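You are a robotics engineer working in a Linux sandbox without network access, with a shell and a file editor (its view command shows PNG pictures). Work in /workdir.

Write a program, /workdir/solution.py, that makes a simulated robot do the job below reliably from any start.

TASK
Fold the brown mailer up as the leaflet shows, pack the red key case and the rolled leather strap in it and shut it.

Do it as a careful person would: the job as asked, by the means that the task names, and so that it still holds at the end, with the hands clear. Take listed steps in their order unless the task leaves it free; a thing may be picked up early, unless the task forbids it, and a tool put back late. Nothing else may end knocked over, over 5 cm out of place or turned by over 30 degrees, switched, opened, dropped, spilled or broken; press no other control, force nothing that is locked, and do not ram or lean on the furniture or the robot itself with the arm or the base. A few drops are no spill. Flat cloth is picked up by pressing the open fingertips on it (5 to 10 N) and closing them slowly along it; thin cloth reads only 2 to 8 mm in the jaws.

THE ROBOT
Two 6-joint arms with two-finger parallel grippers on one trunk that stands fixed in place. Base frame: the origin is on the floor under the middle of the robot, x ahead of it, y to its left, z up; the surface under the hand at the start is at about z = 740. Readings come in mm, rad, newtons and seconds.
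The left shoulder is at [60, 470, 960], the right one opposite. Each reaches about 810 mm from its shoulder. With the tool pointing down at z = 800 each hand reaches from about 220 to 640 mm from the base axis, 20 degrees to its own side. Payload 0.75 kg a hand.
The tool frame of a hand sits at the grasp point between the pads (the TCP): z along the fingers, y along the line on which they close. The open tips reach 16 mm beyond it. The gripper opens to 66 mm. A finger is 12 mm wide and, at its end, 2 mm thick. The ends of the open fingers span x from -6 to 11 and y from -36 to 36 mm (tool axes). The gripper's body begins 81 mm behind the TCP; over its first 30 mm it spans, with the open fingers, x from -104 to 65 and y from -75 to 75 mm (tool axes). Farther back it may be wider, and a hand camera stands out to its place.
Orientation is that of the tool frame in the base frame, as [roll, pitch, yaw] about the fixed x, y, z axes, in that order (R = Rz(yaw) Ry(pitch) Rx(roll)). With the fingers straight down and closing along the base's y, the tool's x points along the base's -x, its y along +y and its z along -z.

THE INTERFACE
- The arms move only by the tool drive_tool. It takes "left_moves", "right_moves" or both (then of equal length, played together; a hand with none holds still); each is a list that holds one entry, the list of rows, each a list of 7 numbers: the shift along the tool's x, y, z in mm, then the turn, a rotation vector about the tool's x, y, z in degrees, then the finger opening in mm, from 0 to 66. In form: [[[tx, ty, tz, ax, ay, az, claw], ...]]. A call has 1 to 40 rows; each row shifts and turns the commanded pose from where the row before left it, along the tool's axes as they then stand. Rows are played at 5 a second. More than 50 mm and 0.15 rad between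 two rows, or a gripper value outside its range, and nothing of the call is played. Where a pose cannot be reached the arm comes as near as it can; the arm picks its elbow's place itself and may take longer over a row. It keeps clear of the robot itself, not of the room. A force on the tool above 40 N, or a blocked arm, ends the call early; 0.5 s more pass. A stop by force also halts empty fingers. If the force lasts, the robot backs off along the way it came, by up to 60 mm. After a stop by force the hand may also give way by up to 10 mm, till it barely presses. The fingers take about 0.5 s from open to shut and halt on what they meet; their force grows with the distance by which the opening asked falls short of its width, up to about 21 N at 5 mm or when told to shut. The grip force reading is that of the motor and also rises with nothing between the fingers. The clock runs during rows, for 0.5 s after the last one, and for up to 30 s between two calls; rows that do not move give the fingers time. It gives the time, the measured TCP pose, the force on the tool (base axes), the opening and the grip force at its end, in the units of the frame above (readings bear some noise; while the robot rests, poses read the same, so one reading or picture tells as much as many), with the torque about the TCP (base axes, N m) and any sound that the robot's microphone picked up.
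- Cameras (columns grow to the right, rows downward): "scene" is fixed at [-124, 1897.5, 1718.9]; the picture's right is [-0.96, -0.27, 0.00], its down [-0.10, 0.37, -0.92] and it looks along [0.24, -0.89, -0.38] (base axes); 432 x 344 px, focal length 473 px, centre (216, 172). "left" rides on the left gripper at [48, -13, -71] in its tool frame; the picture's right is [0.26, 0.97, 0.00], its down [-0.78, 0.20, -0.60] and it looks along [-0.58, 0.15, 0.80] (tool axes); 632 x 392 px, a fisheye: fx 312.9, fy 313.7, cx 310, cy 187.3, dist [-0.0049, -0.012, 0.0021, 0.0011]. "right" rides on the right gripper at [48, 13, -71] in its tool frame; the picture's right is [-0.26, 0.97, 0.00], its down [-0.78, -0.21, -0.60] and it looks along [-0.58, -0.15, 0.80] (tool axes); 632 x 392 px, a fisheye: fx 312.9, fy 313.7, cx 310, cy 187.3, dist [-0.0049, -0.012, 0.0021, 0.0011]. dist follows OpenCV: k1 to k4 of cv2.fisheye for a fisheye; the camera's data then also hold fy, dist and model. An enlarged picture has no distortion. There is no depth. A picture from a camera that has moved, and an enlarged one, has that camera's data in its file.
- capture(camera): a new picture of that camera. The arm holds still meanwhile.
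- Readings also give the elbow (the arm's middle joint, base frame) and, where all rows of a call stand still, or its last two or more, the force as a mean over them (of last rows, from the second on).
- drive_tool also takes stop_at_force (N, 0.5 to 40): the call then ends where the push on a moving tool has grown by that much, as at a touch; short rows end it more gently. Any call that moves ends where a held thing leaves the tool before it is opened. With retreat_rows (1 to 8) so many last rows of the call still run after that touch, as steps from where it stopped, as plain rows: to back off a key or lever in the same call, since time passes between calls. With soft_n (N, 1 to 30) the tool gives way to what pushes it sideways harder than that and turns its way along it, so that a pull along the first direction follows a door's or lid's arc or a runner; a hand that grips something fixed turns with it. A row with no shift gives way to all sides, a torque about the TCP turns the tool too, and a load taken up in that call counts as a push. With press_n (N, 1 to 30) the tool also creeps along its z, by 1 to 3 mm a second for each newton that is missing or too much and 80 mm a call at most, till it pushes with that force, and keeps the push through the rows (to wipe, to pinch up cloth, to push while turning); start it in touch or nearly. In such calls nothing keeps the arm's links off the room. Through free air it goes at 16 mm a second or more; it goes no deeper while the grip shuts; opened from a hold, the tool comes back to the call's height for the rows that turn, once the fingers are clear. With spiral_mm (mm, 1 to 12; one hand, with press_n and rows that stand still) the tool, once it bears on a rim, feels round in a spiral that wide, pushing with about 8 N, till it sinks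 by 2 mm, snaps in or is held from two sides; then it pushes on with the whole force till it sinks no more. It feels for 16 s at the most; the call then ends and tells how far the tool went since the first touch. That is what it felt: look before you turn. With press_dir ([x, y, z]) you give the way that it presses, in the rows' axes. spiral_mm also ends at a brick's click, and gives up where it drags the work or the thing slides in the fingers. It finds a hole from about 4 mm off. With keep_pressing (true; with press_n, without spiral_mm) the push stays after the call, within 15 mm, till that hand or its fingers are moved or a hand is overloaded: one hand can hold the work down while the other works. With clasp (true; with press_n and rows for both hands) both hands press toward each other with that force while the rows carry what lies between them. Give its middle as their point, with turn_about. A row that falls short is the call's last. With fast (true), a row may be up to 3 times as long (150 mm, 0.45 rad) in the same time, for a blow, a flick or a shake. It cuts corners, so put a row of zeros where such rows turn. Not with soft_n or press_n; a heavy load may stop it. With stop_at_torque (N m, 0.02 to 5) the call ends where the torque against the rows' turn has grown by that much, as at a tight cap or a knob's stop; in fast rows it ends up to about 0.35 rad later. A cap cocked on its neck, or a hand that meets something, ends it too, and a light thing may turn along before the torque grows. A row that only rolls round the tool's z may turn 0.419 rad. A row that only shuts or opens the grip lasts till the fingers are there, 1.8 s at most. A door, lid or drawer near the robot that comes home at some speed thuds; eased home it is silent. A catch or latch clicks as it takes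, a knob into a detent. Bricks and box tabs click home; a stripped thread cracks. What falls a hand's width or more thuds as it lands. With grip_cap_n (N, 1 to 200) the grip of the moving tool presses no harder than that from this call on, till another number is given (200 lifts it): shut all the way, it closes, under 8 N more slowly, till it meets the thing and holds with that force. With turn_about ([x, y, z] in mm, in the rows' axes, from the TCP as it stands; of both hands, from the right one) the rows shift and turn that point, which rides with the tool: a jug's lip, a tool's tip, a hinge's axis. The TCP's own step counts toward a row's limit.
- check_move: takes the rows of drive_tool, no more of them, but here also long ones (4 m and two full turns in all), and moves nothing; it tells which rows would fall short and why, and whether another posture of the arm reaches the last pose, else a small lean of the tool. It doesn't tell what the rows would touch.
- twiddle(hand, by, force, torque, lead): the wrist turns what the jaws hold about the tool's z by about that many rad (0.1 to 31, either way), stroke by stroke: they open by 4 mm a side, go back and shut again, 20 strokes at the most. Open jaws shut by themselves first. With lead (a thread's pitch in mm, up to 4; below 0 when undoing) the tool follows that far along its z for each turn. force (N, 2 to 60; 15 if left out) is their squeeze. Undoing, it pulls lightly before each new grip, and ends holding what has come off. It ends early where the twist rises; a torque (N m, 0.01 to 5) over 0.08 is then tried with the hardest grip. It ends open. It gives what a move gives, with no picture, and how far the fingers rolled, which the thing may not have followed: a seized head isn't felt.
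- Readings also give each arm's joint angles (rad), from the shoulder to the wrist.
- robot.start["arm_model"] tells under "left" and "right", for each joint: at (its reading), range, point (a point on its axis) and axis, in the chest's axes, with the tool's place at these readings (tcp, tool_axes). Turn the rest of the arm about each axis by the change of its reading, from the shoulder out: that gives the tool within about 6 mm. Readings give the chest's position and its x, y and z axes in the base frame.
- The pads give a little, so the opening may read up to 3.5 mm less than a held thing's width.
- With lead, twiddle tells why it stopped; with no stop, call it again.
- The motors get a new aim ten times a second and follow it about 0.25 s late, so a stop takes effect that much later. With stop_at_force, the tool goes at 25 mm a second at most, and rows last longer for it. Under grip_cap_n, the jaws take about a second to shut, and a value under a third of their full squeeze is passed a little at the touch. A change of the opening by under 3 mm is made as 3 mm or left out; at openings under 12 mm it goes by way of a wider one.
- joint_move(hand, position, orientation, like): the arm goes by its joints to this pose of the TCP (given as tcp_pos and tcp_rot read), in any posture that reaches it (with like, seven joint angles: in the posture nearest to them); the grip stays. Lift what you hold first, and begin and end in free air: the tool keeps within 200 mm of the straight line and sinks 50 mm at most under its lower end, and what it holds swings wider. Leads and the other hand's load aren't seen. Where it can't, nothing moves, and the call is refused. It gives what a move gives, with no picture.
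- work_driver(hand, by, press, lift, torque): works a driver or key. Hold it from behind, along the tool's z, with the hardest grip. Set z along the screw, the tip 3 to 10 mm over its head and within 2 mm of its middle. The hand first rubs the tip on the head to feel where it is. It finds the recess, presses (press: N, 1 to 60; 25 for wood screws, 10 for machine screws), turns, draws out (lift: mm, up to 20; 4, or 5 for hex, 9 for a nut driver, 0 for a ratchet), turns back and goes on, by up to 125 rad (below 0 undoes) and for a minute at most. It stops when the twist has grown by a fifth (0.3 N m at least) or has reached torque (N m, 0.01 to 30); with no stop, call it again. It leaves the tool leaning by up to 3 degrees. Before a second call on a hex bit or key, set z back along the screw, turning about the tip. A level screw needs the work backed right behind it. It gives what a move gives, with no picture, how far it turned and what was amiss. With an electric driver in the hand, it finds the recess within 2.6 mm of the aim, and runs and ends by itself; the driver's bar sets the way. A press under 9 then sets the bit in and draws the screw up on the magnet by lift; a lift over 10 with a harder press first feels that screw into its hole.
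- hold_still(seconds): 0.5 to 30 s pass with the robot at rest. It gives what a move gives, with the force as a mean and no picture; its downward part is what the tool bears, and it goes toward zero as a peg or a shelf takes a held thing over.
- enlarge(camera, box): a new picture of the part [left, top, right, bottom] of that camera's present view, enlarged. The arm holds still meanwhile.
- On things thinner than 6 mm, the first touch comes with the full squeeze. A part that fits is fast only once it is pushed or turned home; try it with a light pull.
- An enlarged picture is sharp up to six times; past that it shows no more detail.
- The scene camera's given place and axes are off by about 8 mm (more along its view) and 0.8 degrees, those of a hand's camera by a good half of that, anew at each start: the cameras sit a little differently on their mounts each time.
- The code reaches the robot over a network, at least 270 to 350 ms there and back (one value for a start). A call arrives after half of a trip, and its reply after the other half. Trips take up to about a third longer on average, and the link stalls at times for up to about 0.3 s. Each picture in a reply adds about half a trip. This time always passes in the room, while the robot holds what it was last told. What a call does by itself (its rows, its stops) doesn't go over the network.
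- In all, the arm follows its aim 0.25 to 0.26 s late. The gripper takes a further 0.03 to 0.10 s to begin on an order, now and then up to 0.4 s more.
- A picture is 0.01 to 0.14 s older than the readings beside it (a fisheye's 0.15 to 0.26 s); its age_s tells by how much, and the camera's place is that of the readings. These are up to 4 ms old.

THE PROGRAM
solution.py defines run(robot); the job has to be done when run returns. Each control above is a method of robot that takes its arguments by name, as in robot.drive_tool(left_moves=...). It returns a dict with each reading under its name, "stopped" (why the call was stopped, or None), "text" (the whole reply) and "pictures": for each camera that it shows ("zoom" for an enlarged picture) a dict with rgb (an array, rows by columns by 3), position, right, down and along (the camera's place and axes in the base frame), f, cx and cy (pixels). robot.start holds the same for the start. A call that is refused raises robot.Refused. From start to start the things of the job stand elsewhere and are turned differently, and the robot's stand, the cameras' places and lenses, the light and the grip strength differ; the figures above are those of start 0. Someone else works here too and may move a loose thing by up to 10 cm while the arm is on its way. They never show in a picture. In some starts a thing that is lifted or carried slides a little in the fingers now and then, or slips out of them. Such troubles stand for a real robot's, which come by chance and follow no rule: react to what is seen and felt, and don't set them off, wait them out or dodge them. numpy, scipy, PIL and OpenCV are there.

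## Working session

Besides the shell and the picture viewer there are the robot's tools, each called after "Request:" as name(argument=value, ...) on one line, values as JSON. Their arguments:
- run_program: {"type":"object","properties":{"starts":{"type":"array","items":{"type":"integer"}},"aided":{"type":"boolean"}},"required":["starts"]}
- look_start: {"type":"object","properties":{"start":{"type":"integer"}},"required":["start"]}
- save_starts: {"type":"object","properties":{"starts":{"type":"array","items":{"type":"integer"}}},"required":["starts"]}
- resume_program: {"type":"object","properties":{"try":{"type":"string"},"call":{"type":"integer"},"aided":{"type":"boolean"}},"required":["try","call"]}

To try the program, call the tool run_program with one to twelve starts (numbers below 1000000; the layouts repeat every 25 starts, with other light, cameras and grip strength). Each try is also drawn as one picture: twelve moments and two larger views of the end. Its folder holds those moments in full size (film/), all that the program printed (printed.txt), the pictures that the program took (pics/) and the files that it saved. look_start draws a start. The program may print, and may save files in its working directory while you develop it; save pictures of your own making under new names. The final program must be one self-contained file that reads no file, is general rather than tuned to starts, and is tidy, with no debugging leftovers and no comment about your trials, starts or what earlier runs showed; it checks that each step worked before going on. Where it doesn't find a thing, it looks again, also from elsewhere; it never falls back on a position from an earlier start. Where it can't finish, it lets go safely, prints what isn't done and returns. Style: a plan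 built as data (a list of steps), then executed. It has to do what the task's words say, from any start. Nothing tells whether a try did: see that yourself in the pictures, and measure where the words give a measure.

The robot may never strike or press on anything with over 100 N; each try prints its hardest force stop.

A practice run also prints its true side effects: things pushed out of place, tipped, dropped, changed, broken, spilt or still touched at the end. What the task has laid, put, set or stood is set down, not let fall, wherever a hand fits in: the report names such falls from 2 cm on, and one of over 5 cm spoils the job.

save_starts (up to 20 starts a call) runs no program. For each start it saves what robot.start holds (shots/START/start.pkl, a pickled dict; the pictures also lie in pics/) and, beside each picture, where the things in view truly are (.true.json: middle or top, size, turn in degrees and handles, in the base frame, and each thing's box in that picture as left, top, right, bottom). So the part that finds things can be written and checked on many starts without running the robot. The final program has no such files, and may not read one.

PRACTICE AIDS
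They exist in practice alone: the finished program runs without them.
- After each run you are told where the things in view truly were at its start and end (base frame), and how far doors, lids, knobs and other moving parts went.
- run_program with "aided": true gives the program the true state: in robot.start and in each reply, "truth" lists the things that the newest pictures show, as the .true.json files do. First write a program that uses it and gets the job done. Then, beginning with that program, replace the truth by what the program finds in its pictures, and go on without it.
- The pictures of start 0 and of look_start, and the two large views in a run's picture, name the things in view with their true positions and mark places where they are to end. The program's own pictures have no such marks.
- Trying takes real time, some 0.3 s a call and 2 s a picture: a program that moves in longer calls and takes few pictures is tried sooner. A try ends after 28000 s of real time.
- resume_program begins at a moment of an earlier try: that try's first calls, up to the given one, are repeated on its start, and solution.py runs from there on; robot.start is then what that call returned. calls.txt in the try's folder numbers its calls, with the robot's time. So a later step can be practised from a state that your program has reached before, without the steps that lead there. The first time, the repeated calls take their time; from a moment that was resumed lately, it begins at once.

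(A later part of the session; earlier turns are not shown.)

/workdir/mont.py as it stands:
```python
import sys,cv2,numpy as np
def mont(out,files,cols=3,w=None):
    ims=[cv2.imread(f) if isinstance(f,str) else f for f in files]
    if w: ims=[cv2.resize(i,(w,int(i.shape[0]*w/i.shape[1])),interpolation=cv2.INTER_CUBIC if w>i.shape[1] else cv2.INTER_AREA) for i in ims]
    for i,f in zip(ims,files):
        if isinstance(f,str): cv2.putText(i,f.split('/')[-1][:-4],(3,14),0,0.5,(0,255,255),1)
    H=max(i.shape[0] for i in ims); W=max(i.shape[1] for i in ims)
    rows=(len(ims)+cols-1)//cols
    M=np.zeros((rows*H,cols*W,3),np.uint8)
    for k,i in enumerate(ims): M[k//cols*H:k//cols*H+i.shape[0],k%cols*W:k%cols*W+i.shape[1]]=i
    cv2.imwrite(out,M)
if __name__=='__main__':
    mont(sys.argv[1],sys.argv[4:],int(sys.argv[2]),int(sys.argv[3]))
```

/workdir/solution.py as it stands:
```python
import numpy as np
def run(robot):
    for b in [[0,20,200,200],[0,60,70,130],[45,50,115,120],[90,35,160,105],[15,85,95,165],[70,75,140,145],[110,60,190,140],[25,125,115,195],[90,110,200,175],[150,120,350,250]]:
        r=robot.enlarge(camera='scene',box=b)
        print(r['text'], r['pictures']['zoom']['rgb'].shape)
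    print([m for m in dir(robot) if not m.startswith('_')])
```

View /workdir/pics/m.png

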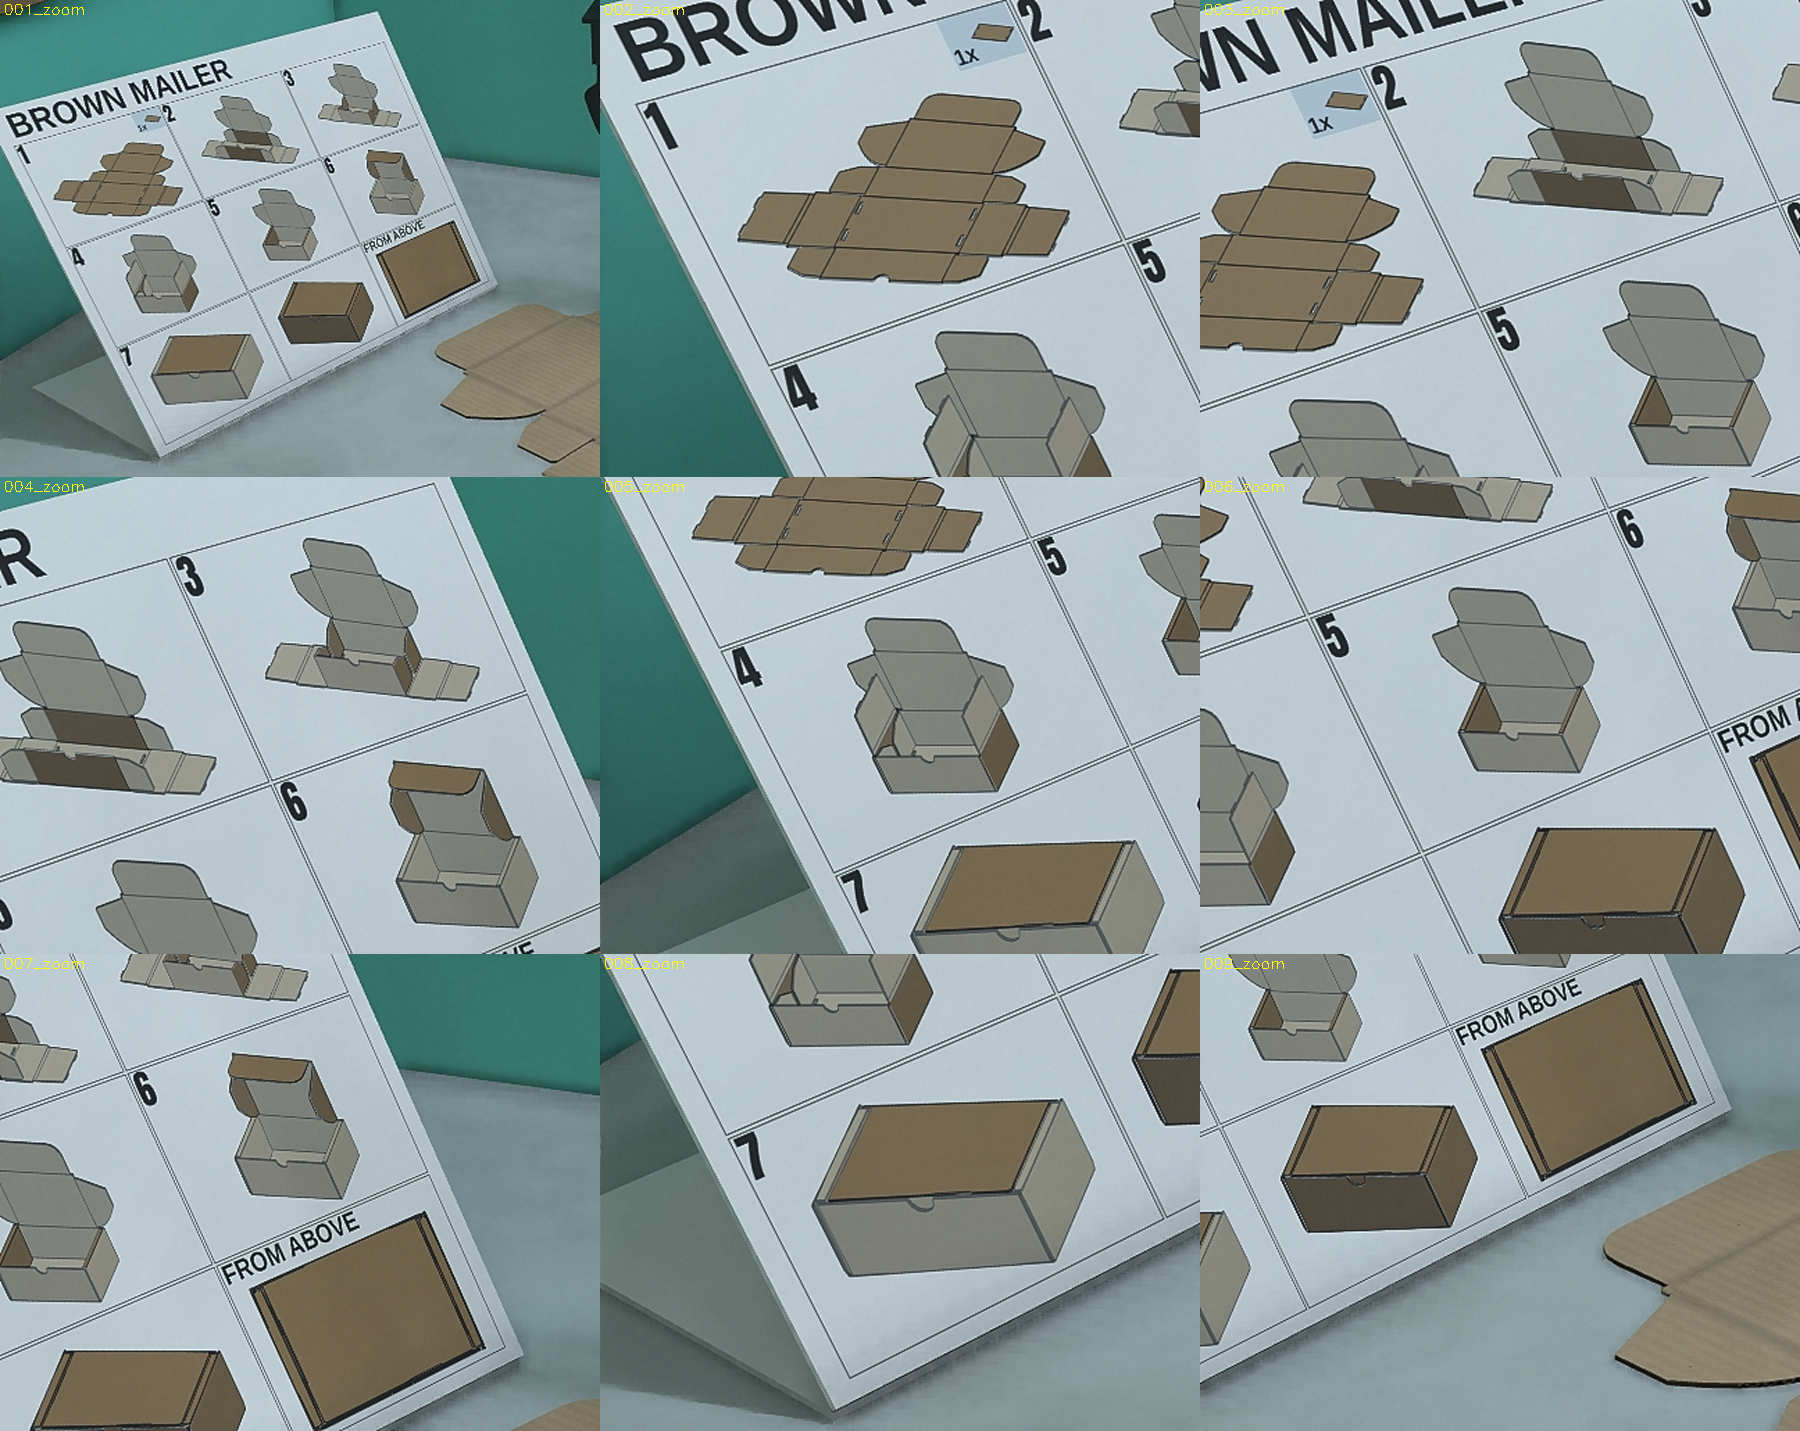

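```bash
cd /workdir; cat > t2.py <<'E'
import json,glob,pickle,numpy as np,collections
acc=collections.defaultdict(list)
for s in range(25):
    d={}
    for f in glob.glob(f'shots/{s}/pics/*.true.json'):
        for t in json.load(open(f))['things']: d[t['name']]=t
    m=d['brown mailer']; c=np.array(m['centre'][:2])
    try:
        l=np.array(d['brown mailer left inner wall']['handles'][0][:2])-np.array(d['brown mailer right inner wall']['handles'][0][:2])
        a=np.arctan2(l[1],l[0])-np.pi/2
    except KeyError: a=np.radians(m['yaw']+90)
    R=np.array([[np.cos(a),np.sin(a)],[-np.sin(a),np.cos(a)]])
    for k,t in d.items():
        if 'moves' in t:
            h=t.get('handles',[[np.nan]*3])[0]
            acc[k].append(np.r_[R@(t['centre'][:2]-c),R@(t['pivot'][:2]-c),R@(h[:2]-c),R@t['axis'][:2],t['shut_open']])
np.set_printoptions(precision=1,suppress=True,linewidth=200)
for k in sorted(acc): print(k,len(acc[k]),np.mean(acc[k],0),np.std(acc[k],0)[:4])
E
python3 t2.py
cat > lib0.py <<'E'
import numpy as np, time, pickle, json
from scipy.spatial.transform import Rotation as Rot
np.set_printoptions(precision=2,suppress=True,linewidth=200)
DOWN=np.diag([-1.,1.,-1.])
def rz(a): return Rot.from_euler('z',a,degrees=True).as_matrix()
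def ry(a): return Rot.from_euler('y',a,degrees=True).as_matrix()
def rx(a): return Rot.from_euler('x',a,degrees=True).as_matrix()
def rv(R): return np.degrees(Rot.from_matrix(R).as_rotvec())
class Bot:
    def __init__(s,robot):
        s.r=robot; s.last=robot.start
        s.cmd={h:list(s.meas(h))+[s.last[h+'_width']] for h in('left','right')}
    def meas(s,h):
        return np.array(s.last[h+'_tcp_pos'],float),Rot.from_euler('xyz',s.last[h+'_tcp_rot']).as_matrix()
    def rows(s,h,p,R,w,n):
        p0,R0,w0=s.cmd[h]; v=Rot.from_matrix(R0.T@R).as_rotvec(); out=[]
        for i in range(n):
            Ri=R0@Rot.from_rotvec(v*i/n).as_matrix()
            out.append([*map(float,Ri.T@(p-p0)/n),*map(float,np.degrees(v/n)),float(w)])
        return out
    def go(s,step=30,hold=0,kw={},**t):
        T={}
        for h,a in t.items():
            a=list(a)+[None]*(3-len(a))
            T[h]=[s.cmd[h][i] if a[i] is None else (np.array(a[i],float) if i<2 else a[i]) for i in range(3)]
        n=1
        for h,(p,R,w) in T.items():
            n=max(n,int(np.ceil(np.linalg.norm(p-s.cmd[h][0])/step)),int(np.ceil(np.linalg.norm(rv(s.cmd[h][1].T@R))/8)))
        n=min(n,40-hold)
        args={h+'_moves':[s.rows(h,*T[h],n)+[[0]*6+[float(T[h][2])]]*hold] for h in T}
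        t0=time.time()
        s.last=s.r.drive_tool(**args,**kw)
        for h in T: s.cmd[h]=T[h]
        for h in T:
            p,R=s.meas(h)
            print(h,'t',s.last['t'],'n',n,'cmd',T[h][0],'err',p-T[h][0],'rot',rv(R@T[h][1].T),'F',s.last[h+'_ft_force'],'w',s.last[h+'_width'],s.last['stopped'],'real %.1f'%(time.time()-t0))
        return s.last
E
cat lib0.py > solution.py; cat >> solution.py <<'E'
def run(robot):
    b=Bot(robot)
    r=b.go(left=([300,250,1000],DOWN),right=([300,-300,1000],DOWN))
    print(r['text']); print(r.keys()); print(r['pictures'].keys())
    b.go(left=(None,))
    b.go(left=(None,))
    r=b.go(left=([300,-40,1000],ry(30)@DOWN))
    robot.capture(camera='left')
    r=b.go(left=([380,-40,1000],ry(35)@DOWN,0))
    robot.capture(camera='left')
    for bx in ([100,0,520,260],):
        robot.enlarge(camera='left',box=bx)
    r=b.go(left=([350,-40,900],ry(35)@DOWN,66))
    robot.capture(camera='left')
    r=b.go(left=([350,60,900],DOWN,66))
    for k in range(3):
        b.go(left=([350,60,880-k*20],DOWN,66))
    robot.enlarge(camera='scene',box=[100,20,330,200])
    r=b.go(left=([350,60,840],rz(90)@DOWN,66))
    robot.enlarge(camera='scene',box=[100,20,330,200])
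    r=b.go(left=([350,60,840],rz(90)@DOWN,0))
    robot.enlarge(camera='scene',box=[100,20,330,200])
    r=b.go(left=([350,60,840],rz(-75)@DOWN,66))
    robot.enlarge(camera='scene',box=[100,20,330,200])
    print(r['text'])
E
```

```text
brown mailer back wall 22 [85.7 -0.  54.  -0.1  nan  nan -0.  -1.  90.   0. ] [0.4 0.3 0.4 0.3]
brown mailer front wall 16 [-85.1   0.1 -53.8   0.    nan   nan   0.    1.   90.    0. ] [0.5 0.5 0.3 0.5]
brown mailer left back ear 19 [ 84.1 108.7  86.3  84.8  80.3 126.9   1.   -0.   90.    0. ] [0.5 0.5 0.5 0.4]
brown mailer left front ear 24 [-84.1 108.7 -86.2  84.8 -80.2 126.9   1.   -0.   90.    0. ] [0.5 0.5 0.4 0.4]
brown mailer left inner wall 22 [ -0.  189.1   0.1 158.1   0.  212.2   1.   -0.   90.    0. ] [0.5 0.4 0.5 0.3]
brown mailer left lid wing 10 [169.6 100.3 167.7  77.2 179.9 123.1   1.   -0.   90.    0. ] [0.4 0.3 0.5 0.3]
brown mailer left outer wall 24 [  0.1 119.9   0.   88.3   nan   nan   1.   -0.   90.    0. ] [0.6 0.4 0.4 0.3]
brown mailer left wall top 24 [  0.1 154.9   0.1 151.3   nan   nan   1.   -0.   90.    0. ] [0.5 0.4 0.5 0.4]
brown mailer lid 9 [169.7  -0.1 117.1  -0.1   nan   nan  -0.   -1.   90.    0. ] [0.5 0.6 0.4 0.4]
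brown mailer right back ear 23 [  84.1 -108.8   86.3  -85.    80.2 -126.9   -1.     0.    90.     0. ] [0.5 0.4 0.5 0.4]
brown mailer right front ear 17 [ -84.2 -108.8  -86.2  -85.   -80.1 -127.    -1.     0.    90.     0. ] [0.4 0.3 0.4 0.3]
brown mailer right inner wall 24 [   0.  -189.2    0.1 -158.1   -0.1 -212.4   -1.     0.    90.     0. ] [0.5 0.4 0.5 0.3]
brown mailer right lid wing 14 [ 169.6 -100.4  167.9  -77.3  180.2 -123.2   -1.     0.    90.     0. ] [0.6 0.5 0.4 0.4]
brown mailer right outer wall 24 [   0.  -120.     0.   -88.4    nan    nan   -1.     0.    90.     0. ] [0.4 0.4 0.5 0.4]
brown mailer right wall top 25 [  -0.  -154.9   -0.  -151.3    nan    nan   -1.     0.    90.     0. ] [0.6 0.4 0.5 0.4]
brown mailer tuck flap 3 [249.7  -1.2 221.4  -0.8 269.3  -0.9  -0.   -1.   90.    0. ] [0.1 0.9 0.2 0.7]
```

Request:
run_program(starts=[13], aided=true)

```text
start 13: the program ran to its end; ended at 30 s after 21 calls; force stops 0; side effects: none; picture: runs/004_start13/film.png
truly, at the start (base frame, mm): brown mailer middle [320.0, -93.0, 741.0], turned -85.0 degrees; red key case middle [383.0, -435.0, 748.0], turned 19.0 degrees; brown mailer inside top [324.0, -93.0, 743.0], turned -85.0 degrees; rolled leather strap middle [370.0, 283.0, 751.0], turned -90.0 degrees; brown mailer right inner wall middle [337.0, -281.0, 741.0], turned to 0.0 degrees (shut 90.0, open 0.0); brown mailer right wall top middle [334.0, -247.0, 741.0], turned to 0.0 degrees (shut 90.0, open 0.0); brown mailer right outer wall middle [331.0, -213.0, 741.0], turned to -0.0 degrees (shut 90.0, open 0.0); brown mailer right back ear middle [414.0, -193.0, 741.0], turned to 0.0 degrees (shut 90.0, open 0.0); brown mailer left back ear middle [393.0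, 23.0, 741.0], turned to 0.0 degrees (shut 90.0, open 0.0); brown mailer left outer wall middle [308.0, 26.0, 741.0], turned to -0.0 degrees (shut 90.0, open 0.0); brown mailer left wall top middle [305.0, 61.0, 741.0], turned to 0.0 degrees (shut 90.0, open 0.0); brown mailer right front ear middle [246.0, -209.0, 741.0], turned to -0.0 degrees (shut 90.0, open 0.0); brown mailer left inner wall middle [302.0, 95.0, 741.0], turned to 0.0 degrees (shut 90.0, open 0.0); brown mailer left lid wing middle [479.0, 23.0, 741.0], turned to 0.0 degrees (shut 90.0, open 0.0); brown mailer back wall middle [405.0, -85.0, 741.0], turned to -0.0 degrees (shut 90.0, open 0.0); brown mailer left front ear middle [226.0, 7.0, 741.0], turned to -0.0 degrees (shut 90.0, open 0.0)
truly, at the end (base frame, mm): brown mailer middle [320.0, -93.0, 741.0], turned -85.0 degrees; red key case middle [383.0, -435.0, 748.0], turned 19.0 degrees; brown mailer inside top [324.0, -93.0, 743.0], turned -85.0 degrees; rolled leather strap middle [370.0, 283.0, 751.0], turned -90.0 degrees; brown mailer left inner wall middle [302.0, 95.0, 741.0], turned to 0.0 degrees (shut 90.0, open 0.0); brown mailer left wall top middle [305.0, 61.0, 741.0], turned to 0.0 degrees (shut 90.0, open 0.0); brown mailer left outer wall middle [308.0, 26.0, 741.0], turned to -0.0 degrees (shut 90.0, open 0.0); brown mailer left back ear middle [393.0, 23.0, 741.0], turned to 0.0 degrees (shut 90.0, open 0.0); brown mailer left front ear middle [226.0, 7.0, 741.0], turned to -0.0 degrees (shut 90.0, open 0.0); brown mailer left lid wing middle [479.0, 23.0, 741.0], turned to 0.0 degrees (shut 90.0, open 0.0); brown mailer back wall middle [405.0, -85.0, 741.0], turned to -0.0 degrees (shut 90.0, open 0.0); brown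 mailer front wall middle [235.0, -101.0, 741.0], turned to 0.0 degrees (shut 90.0, open 0.0); brown mailer right inner wall middle [337.0, -281.0, 741.0], turned to 0.0 degrees (shut 90.0, open 0.0); brown mailer right wall top middle [334.0, -247.0, 741.0], turned to 0.0 degrees (shut 90.0, open 0.0); brown mailer right outer wall middle [331.0, -213.0, 741.0], turned to -0.0 degrees (shut 90.0, open 0.0); brown mailer right front ear middle [246.0, -209.0, 741.0], turned to -0.0 degrees (shut 90.0, open 0.0)
truly, parts that move: brown mailer right inner wall turns from 90 (shut) to 0 (open) degrees: 0 at the start, 0 to 0 on the way, 0 at the end; brown mailer right wall top turns from 90 (shut) to 0 (open) degrees: 0 at the start, 0 to 0 on the way, 0 at the end; brown mailer right outer wall turns from 90 (shut) to 0 (open) degrees: -0 at the start, -0 to -0 on the way, -0 at the end; brown mailer right back ear turns from 90 (shut) to 0 (open) degrees: 0 at the start, 0 to 0 on the way, 0 at the end; brown mailer left back ear turns from 90 (shut) to 0 (open) degrees: 0 at the start, 0 to 0 on the way, 0 at the end; brown mailer left outer wall turns from 90 (shut) to 0 (open) degrees: -0 at the start, -0 to -0 on the way, -0 at the end; brown mailer left wall top turns from 90 (shut) to 0 (open) degrees: 0 at the start, 0 to 0 on the way, 0 at the end; brown mailer right front ear turns from 90 (shut) to 0 (open) degrees: -0 at the start, -0 to -0 on the way, -0 at the end
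ht_grasp_force', 'right_joint angles', 'right_elbow', "left joints allow a turn about the tool's z of", "right joints allow a turn about the tool's z of", 'chest position', 'chest axes', 'truth', 'pictures'])
dict_keys([])
left t 3.4 n 1 cmd [ 300.  250. 1000.] err [ 0.1 -1.6 -2.5] rot [-0.03  0.29 -0.02] F [6.2, -6.2, 0.3] w 66.0 None real 1.2
left t 4.5 n 1 cmd [ 300.  250. 1000.] err [ 0.  -1.5 -2.5] rot [-0.03  0.29 -0.02] F [6.2, -6.4, 0.7] w 66.0 None real 1.1
left t 7.3 n 10 cmd [ 300.  -40. 1000.] err [-1.5 49.1  0.6] rot [ 0.19 -5.19 -0.  ] F [-5.7, 7.1, -2.2] w 66.0 None real 2.9
left t 9.5 n 3 cmd [ 380.  -40. 1000.] err [-80.8  47.6 -11.5] rot [ 0.7  -9.39 -0.07] F [8.8, -12.9, 0.4] w 0.0 None real 1.8
left t 12.3 n 4 cmd [350. -40. 900.] err [-60.   49.   -8.5] rot [ 0.32 -9.5   0.33] F [9.4, -13.3, -0.6] w 66.0 None real 2.5
left t 14.7 n 5 cmd [350.  60. 900.] err [-62.2  48.1  -9.1] rot [ 0.6  -9.17  0.03] F [4.3, -7.6, -2.1] w 66.0 None real 2.6
left t 15.8 n 1 cmd [350.  60. 880.] err [-59.9  46.5   3. ] rot [ -0.89 -10.2   -0.1 ] F [0.2, -1.2, 3.8] w 66.0 None real 1.5
left t 16.9 n 1 cmd [350.  60. 860.] err [-55.1  46.    3.5] rot [ -0.88 -10.2    0.01] F [-0.1, -0.7, 3.9] w 66.0 None real 1.2
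left t 17.9 n 1 cmd [350.  60. 840.] err [-51.7  46.2   4.3] rot [ -0.89 -10.2   -0.1 ] F [0.6, -1.3, 4.0] w 66.0 None real 0.9
left t 21.8 n 12 cmd [350.  60. 840.] err [-51.7  47.5   0.8] rot [ -0.3  -10.12  -0.16] F [-3.4, 5.2, 0.6] w 66.0 None real 5.0
left t 23.8 n 1 cmd [350.  60. 840.] err [-51.4  46.8   0.8] rot [ -0.53 -10.23  -0.08] F [-0.5, 1.0, 2.7] w 0.0 None real 3.4
left t 29.4 n 21 cmd [350.  60. 840.] err [-51.8  47.4  -0.1] rot [ -0.46 -10.06   0.05] F [-1.3, 2.2, 0.1] w 65.6 None real 6.0
t: 29.4
left_tcp_pos: [298.2, 107.4, 839.9]
left_tcp_rot: [2.974, 0.053, 1.829]
left_ft_force: [-1.3, 2.2, 0.1]
left_wrist_torque: [0.02, -0.03, -0.03]
left_width: 65.6
left_grasp_force: 0.1
left_joint angles: [1.058, 0.4, 0.0, 1.799, -0.197, 0.86, -0.127]
left_elbow: [144.0, 320.0, 1212.8]
right_tcp_pos: [300.3, -300.3, 998.8]
right_tcp_rot: [-3.135, -0.005, -3.138]
right_ft_force: [2.0, 1.3, 0.4]
right_wrist_torque: [-0.02, 0.01, -0.02]
right_width: 66.0
right_grasp_force: 0.1
right_joint angles: [0.616, -0.183, 0.0, 1.981, -0.002, 1.354, 0.613]
right_elbow: [63.1, -468.1, 1266.0]
left joints allow a turn about the tool's z of: [2.793, -3.142]
chest position: [-0.1, 0.1, 959.9]
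chest axes: [[1.0, 0.0, 0.0], [0.0, 1.0, 0.0], [0.0, 0.0, 1.0]]
```

```bash
cd /workdir; cat runs/004_start13/printed.txt | head -60 | cut -c1-400; ls runs/004_start13/pics; python3 mont.py pics/m.png 3 632 $(ls runs/004_start13/pics/*.png | tail -8)
```

```text
left t 2.3 n 8 cmd [ 300.  250. 1000.] err [ 0.5 -2.  -2.2] rot [-0.03  0.23  0.09] F [6.5, -5.7, 1.7] w 66.0 None real 2.4
right t 2.3 n 8 cmd [ 300. -300. 1000.] err [ 1.9  0.4 -1.1] rot [-0.44  0.52  0.09] F [7.8, 5.6, 2.2] w 66.0 None real 2.4
t: 2.3
left_tcp_pos: [300.5, 248.0, 997.8]
left_tcp_rot: [-3.141, -0.004, -3.14]
left_ft_force: [6.5, -5.7, 1.7]
left_wrist_torque: [0.16, 0.09, -0.01]
left_width: 66.0
left_grasp_force: 0.0
left_joint angles: [0.744, -0.08, 0.0, 1.874, 0.003, 1.351, 0.744]
left_elbow: [86.0, 445.9, 1264.0]
right_tcp_pos: [301.9, -299.6, 998.9]
right_tcp_rot: [-3.134, -0.009, -3.14]
right_ft_force: [7.8, 5.6, 2.2]
right_wrist_torque: [-0.09, 0.24, -0.01]
right_width: 66.0
right_grasp_force: 0.1
right_joint angles: [0.614, -0.176, 0.0, 1.974, 0.0, 1.356, 0.613]
right_elbow: [65.0, -467.0, 1266.0]
left joints allow a turn about the tool's z of: [3.665, -2.269]
right joints allow a turn about the tool's z of: [2.443, -3.665]
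chest position: [-0.1, 0.1, 959.9]
chest axes: [[1.0, 0.0, 0.0], [0.0, 1.0, 0.0], [0.0, 0.0, 1.0]]
dict_keys(['stopped', 'text', 't', 'left_tcp_pos', 'left_tcp_rot', 'left_ft_force', 'left_wrist_torque', 'left_width', 'left_grasp_force', 'left_joint angles', 'left_elbow', 'right_tcp_pos', 'right_tcp_rot', 'right_ft_force', 'right_wrist_torque', 'right_width', 'right_grasp_force', 'right_joint angles', 'right_elbow', "left joints allow a turn about the tool's z of", "right joints allow a turn ab
dict_keys([])
left t 3.4 n 1 cmd [ 300.  250. 1000.] err [ 0.1 -1.6 -2.5] rot [-0.03  0.29 -0.02] F [6.2, -6.2, 0.3] w 66.0 None real 1.2
left t 4.5 n 1 cmd [ 300.  250. 1000.] err [ 0.  -1.5 -2.5] rot [-0.03  0.29 -0.02] F [6.2, -6.4, 0.7] w 66.0 None real 1.1
left t 7.3 n 10 cmd [ 300.  -40. 1000.] err [-1.5 49.1  0.6] rot [ 0.19 -5.19 -0.  ] F [-5.7, 7.1, -2.2] w 66.0 None real 2.9
left t 9.5 n 3 cmd [ 380.  -40. 1000.] err [-80.8  47.6 -11.5] rot [ 0.7  -9.39 -0.07] F [8.8, -12.9, 0.4] w 0.0 None real 1.8
left t 12.3 n 4 cmd [350. -40. 900.] err [-60.   49.   -8.5] rot [ 0.32 -9.5   0.33] F [9.4, -13.3, -0.6] w 66.0 None real 2.5
left t 14.7 n 5 cmd [350.  60. 900.] err [-62.2  48.1  -9.1] rot [ 0.6  -9.17  0.03] F [4.3, -7.6, -2.1] w 66.0 None real 2.6
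left t 15.8 n 1 cmd [350.  60. 880.] err [-59.9  46.5   3. ] rot [ -0.89 -10.2   -0.1 ] F [0.2, -1.2, 3.8] w 66.0 None real 1.5
left t 16.9 n 1 cmd [350.  60. 860.] err [-55.1  46.    3.5] rot [ -0.88 -10.2    0.01] F [-0.1, -0.7, 3.9] w 66.0 None real 1.2
left t 17.9 n 1 cmd [350.  60. 840.] err [-51.7  46.2   4.3] rot [ -0.89 -10.2   -0.1 ] F [0.6, -1.3, 4.0] w 66.0 None real 0.9
left t 21.8 n 12 cmd [350.  60. 840.] err [-51.7  47.5   0.8] rot [ -0.3  -10.12  -0.16] F [-3.4, 5.2, 0.6] w 66.0 None real 5.0
left t 23.8 n 1 cmd [350.  60. 840.] err [-51.4  46.8   0.8] rot [ -0.53 -10.23  -0.08] F [-0.5, 1.0, 2.7] w 0.0 None real 3.4
left t 29.4 n 21 cmd [350.  60. 840.] err [-51.8  47.4  -0.1] rot [ -0.46 -10.06   0.05] F [-1.3, 2.2, 0.1] w 65.6 None real 6.0
t: 29.4
left_tcp_pos: [298.2, 107.4, 839.9]
left_tcp_rot: [2.974, 0.053, 1.829]
left_ft_force: [-1.3, 2.2, 0.1]
left_wrist_torque: [0.02, -0.03, -0.03]
left_width: 65.6
left_grasp_force: 0.1
left_joint angles: [1.058, 0.4, 0.0, 1.799, -0.197, 0.86, -0.127]
left_elbow: [144.0, 320.0, 1212.8]
right_tcp_pos: [300.3, -300.3, 998.8]
right_tcp_rot: [-3.135, -0.005, -3.138]
right_ft_force: [2.0, 1.3, 0.4]
right_wrist_torque: [-0.02, 0.01, -0.02]
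right_width: 66.0
right_grasp_force: 0.1
right_joint angles: [0.616, -0.183, 0.0, 1.981, -0.002, 1.354, 0.613]
right_elbow: [63.1, -468.1, 1266.0]
left joints allow a turn about the tool's z of: [2.793, -3.142]
chest position: [-0.1, 0.1, 959.9]
chest axes: [[1.0, 0.0, 0.0], [0.0, 1.0, 0.0], [0.0, 0.0, 1.0]]
000_left.json
000_left.png
000_right.json
000_right.png
000_scene.json
000_scene.png
006_left.json
006_left.png
008_left.json
008_left.png
009_zoom.json
009_zoom.png
011_left.json
011_left.png
018_zoom.json
018_zoom.png
020_zoom.json
020_zoom.png
023_zoom.json
023_zoom.png
026_zoom.json
026_zoom.png
```

View /workdir/pics/m.png

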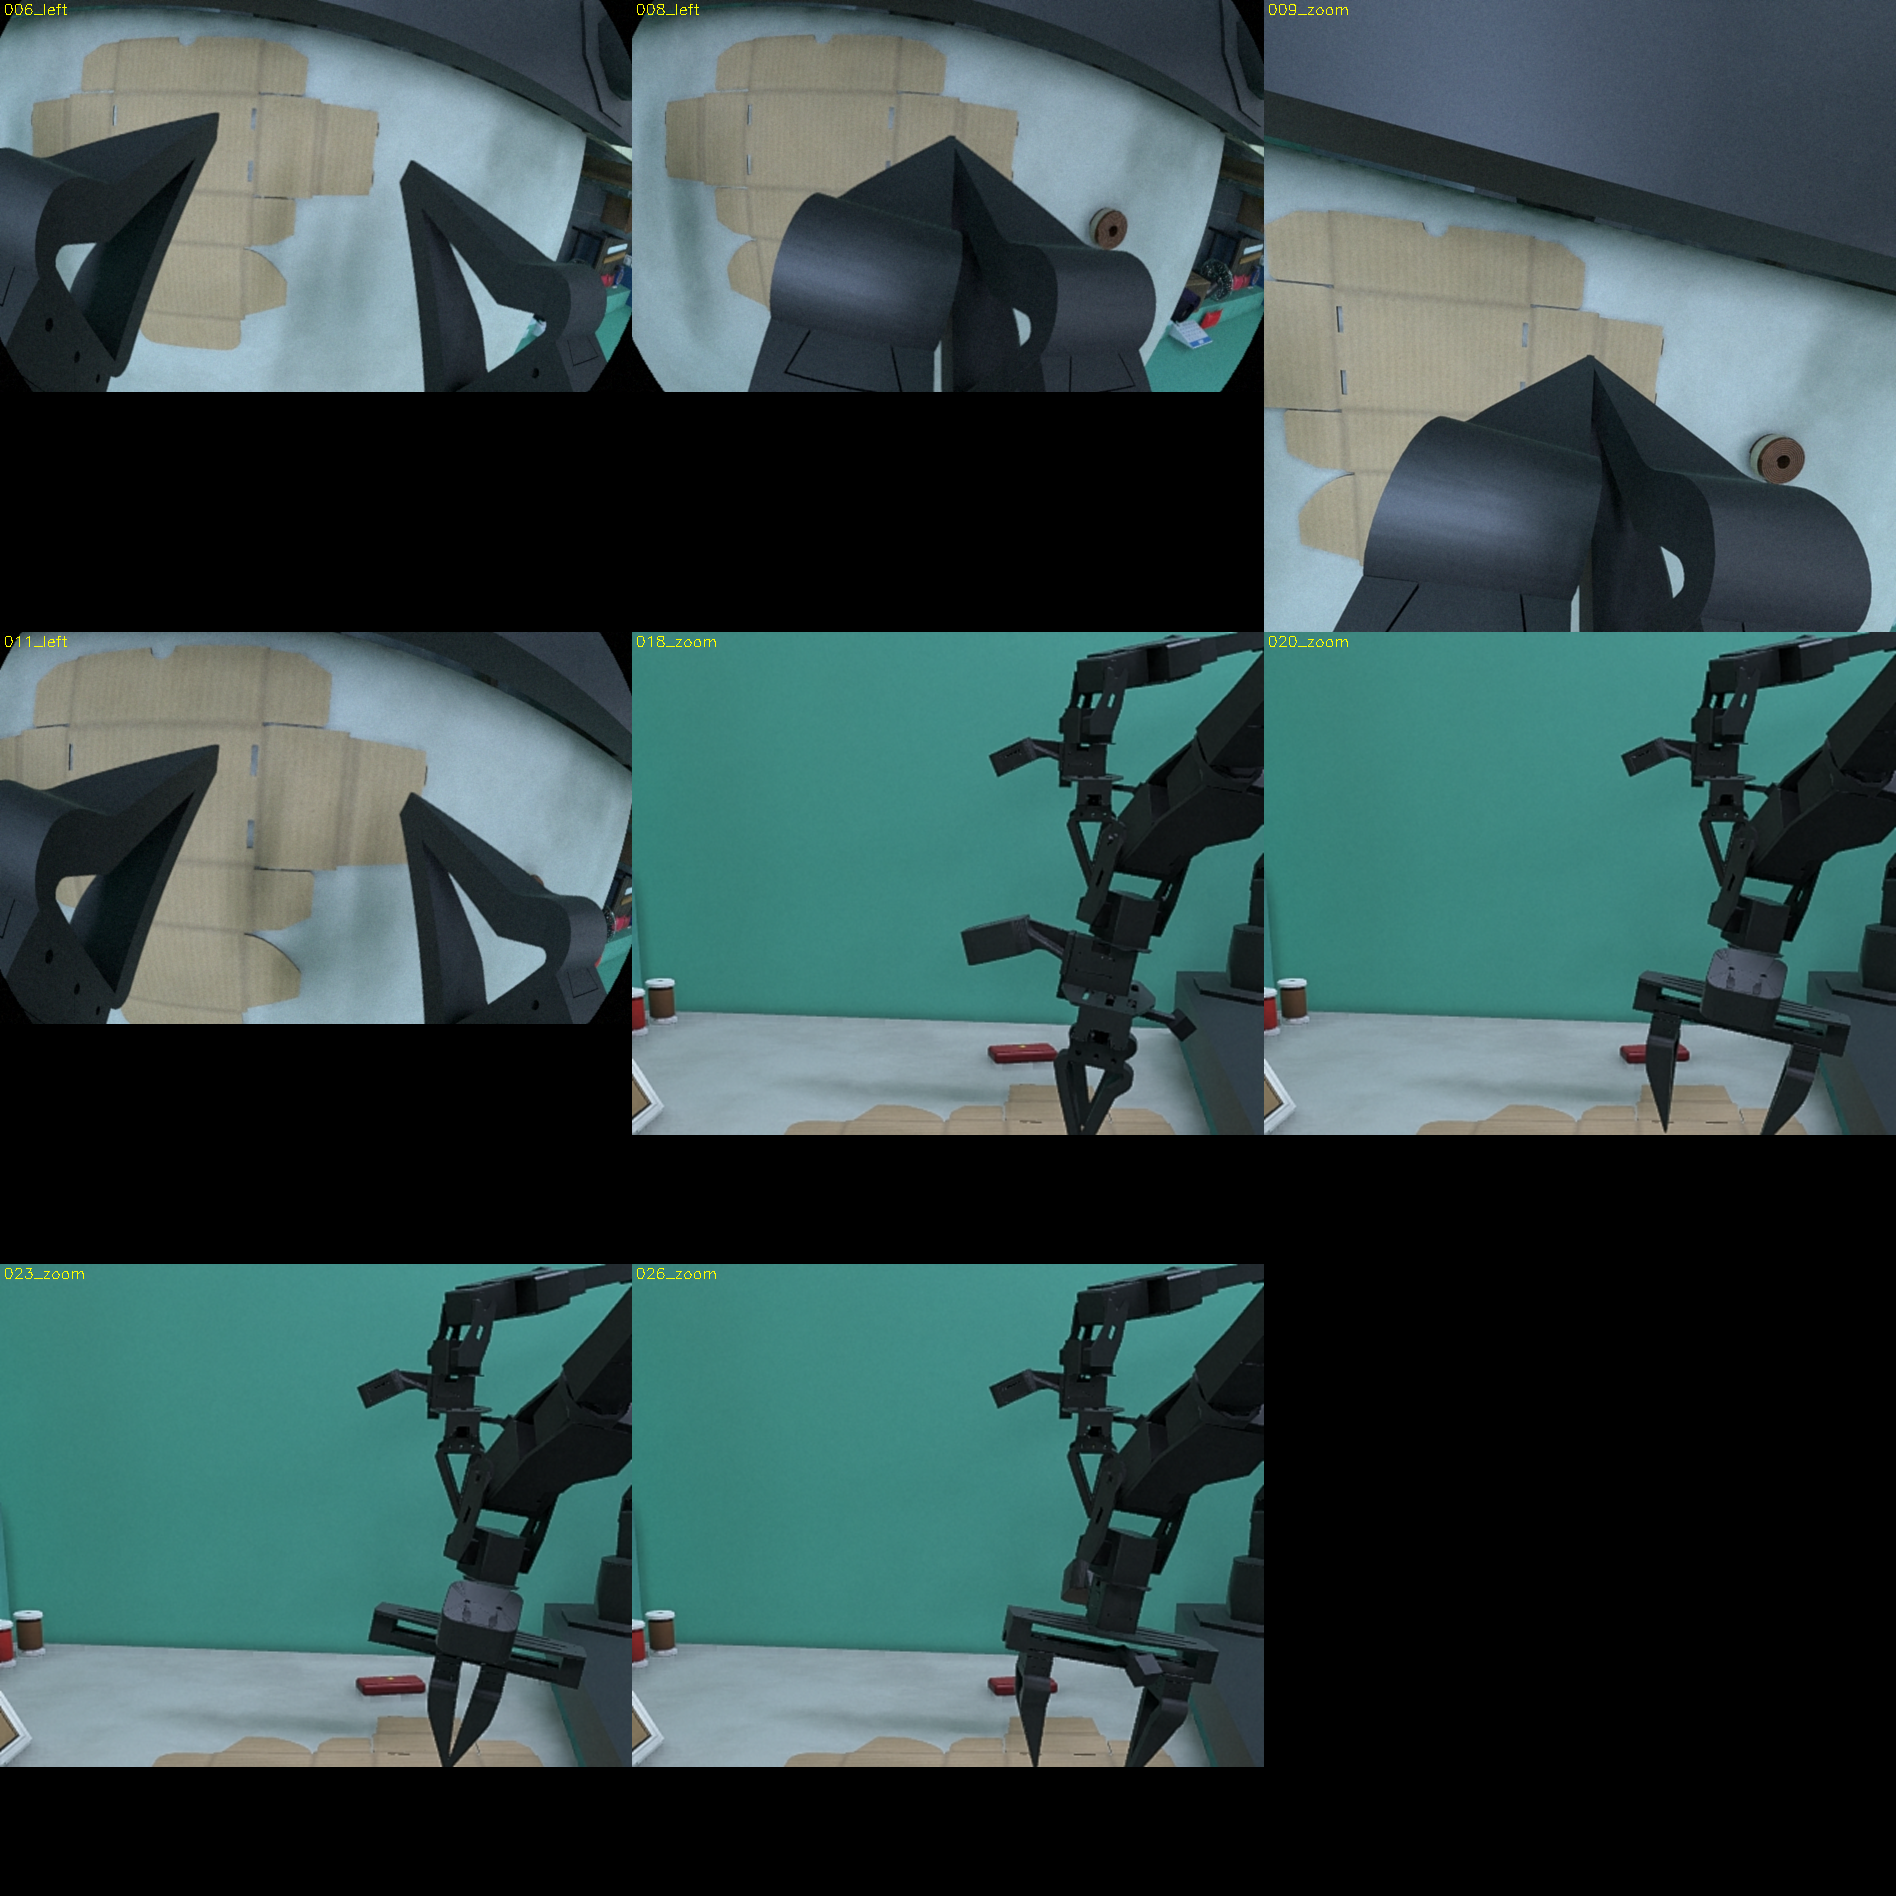

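View /workdir/runs/004_start13/film.png

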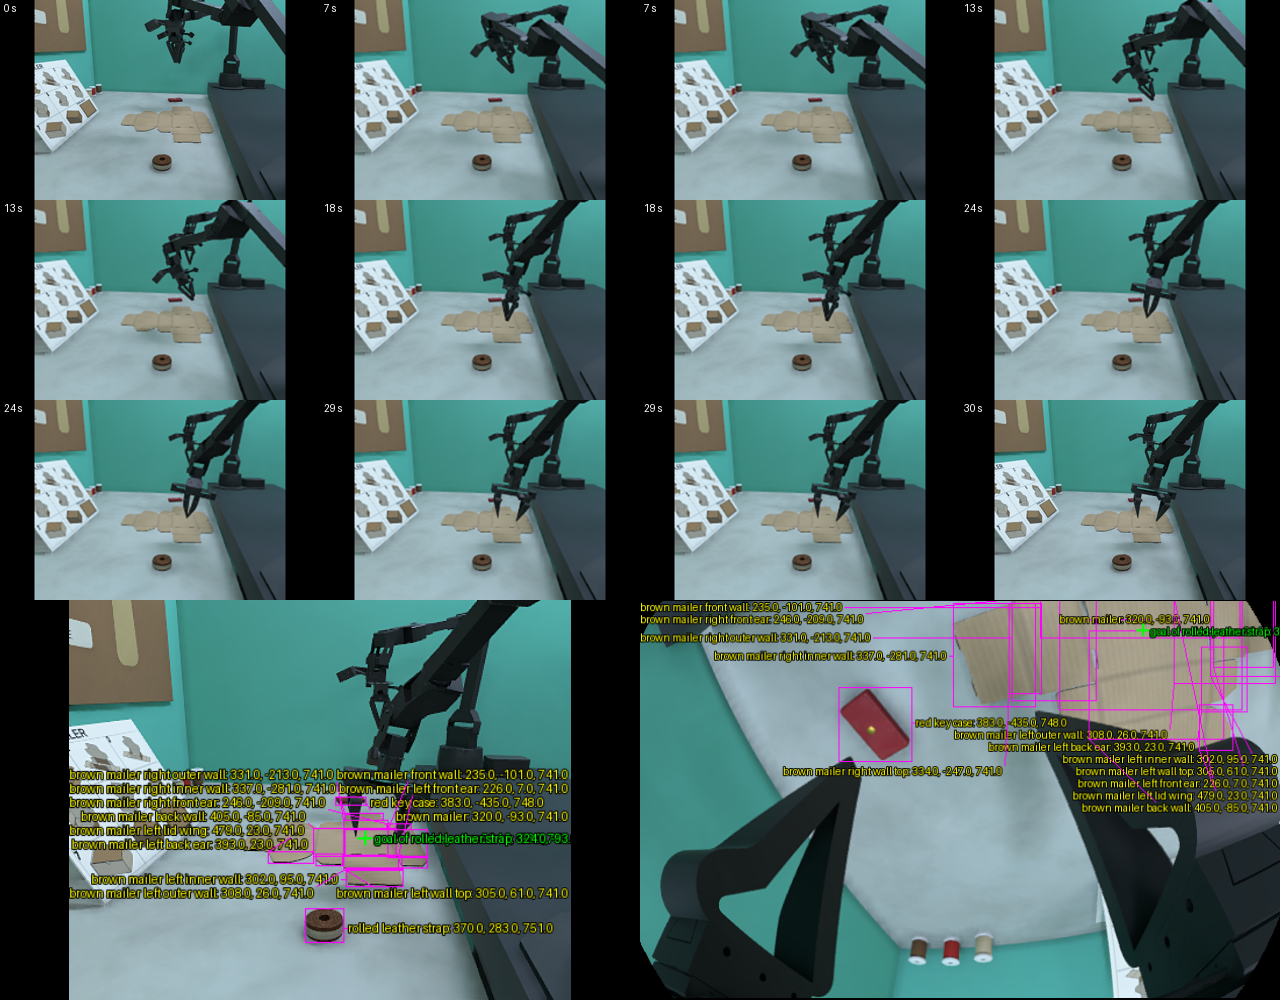

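```bash
cd /workdir; cat lib0.py > solution.py; cat >> solution.py <<'E'
def proj(c,P):
    d=np.array(P,float)-c['position']; return np.array([c['cx']+c['f']*(d@c['right'])/(d@c['along']),c['cy']+c['f']*(d@c['down'])/(d@c['along'])])
def zoom(robot,P,half):
    c=robot.start['pictures']['scene']; q=proj(c,P); s=half*c['f']/np.linalg.norm(np.array(P)-c['position'])
    return robot.enlarge(camera='scene',box=[int(max(0,q[0]-s*1.25)),int(max(0,q[1]-s)),int(min(432,q[0]+s*1.25)),int(min(344,q[1]+s))])
def run(robot):
    b=Bot(robot)
    if robot.start['pictures']['scene']['position'][2]>1500:
        r=b.go(left=([300,400,1000],DOWN),right=([300,-520,1000],DOWN))
        print(r['truth'])
        robot.capture(camera='scene')
        zoom(robot,[410,-80,743],260)
        for P in ([280,30],[400,30],[520,0],[280,-190],[400,-190],[520,-140]):
            zoom(robot,P+[743],100)
        zoom(robot,[400,-377,750],70)
        zoom(robot,[370,283,750],70)
    else:
        r=b.go(left=([330,330,900],DOWN),right=([300,-400,1000],DOWN))
        for a,w in ((0,66),(0,0),(90,66),(90,0)):
            r=b.go(left=([330,330,900],rx(19)@rz(a)@DOWN,w),hold=2)
            zoom(robot,[330,320,935],70)
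            if w: zoom(robot,[330,310,970],130)
E
```

```text
(no output)
```

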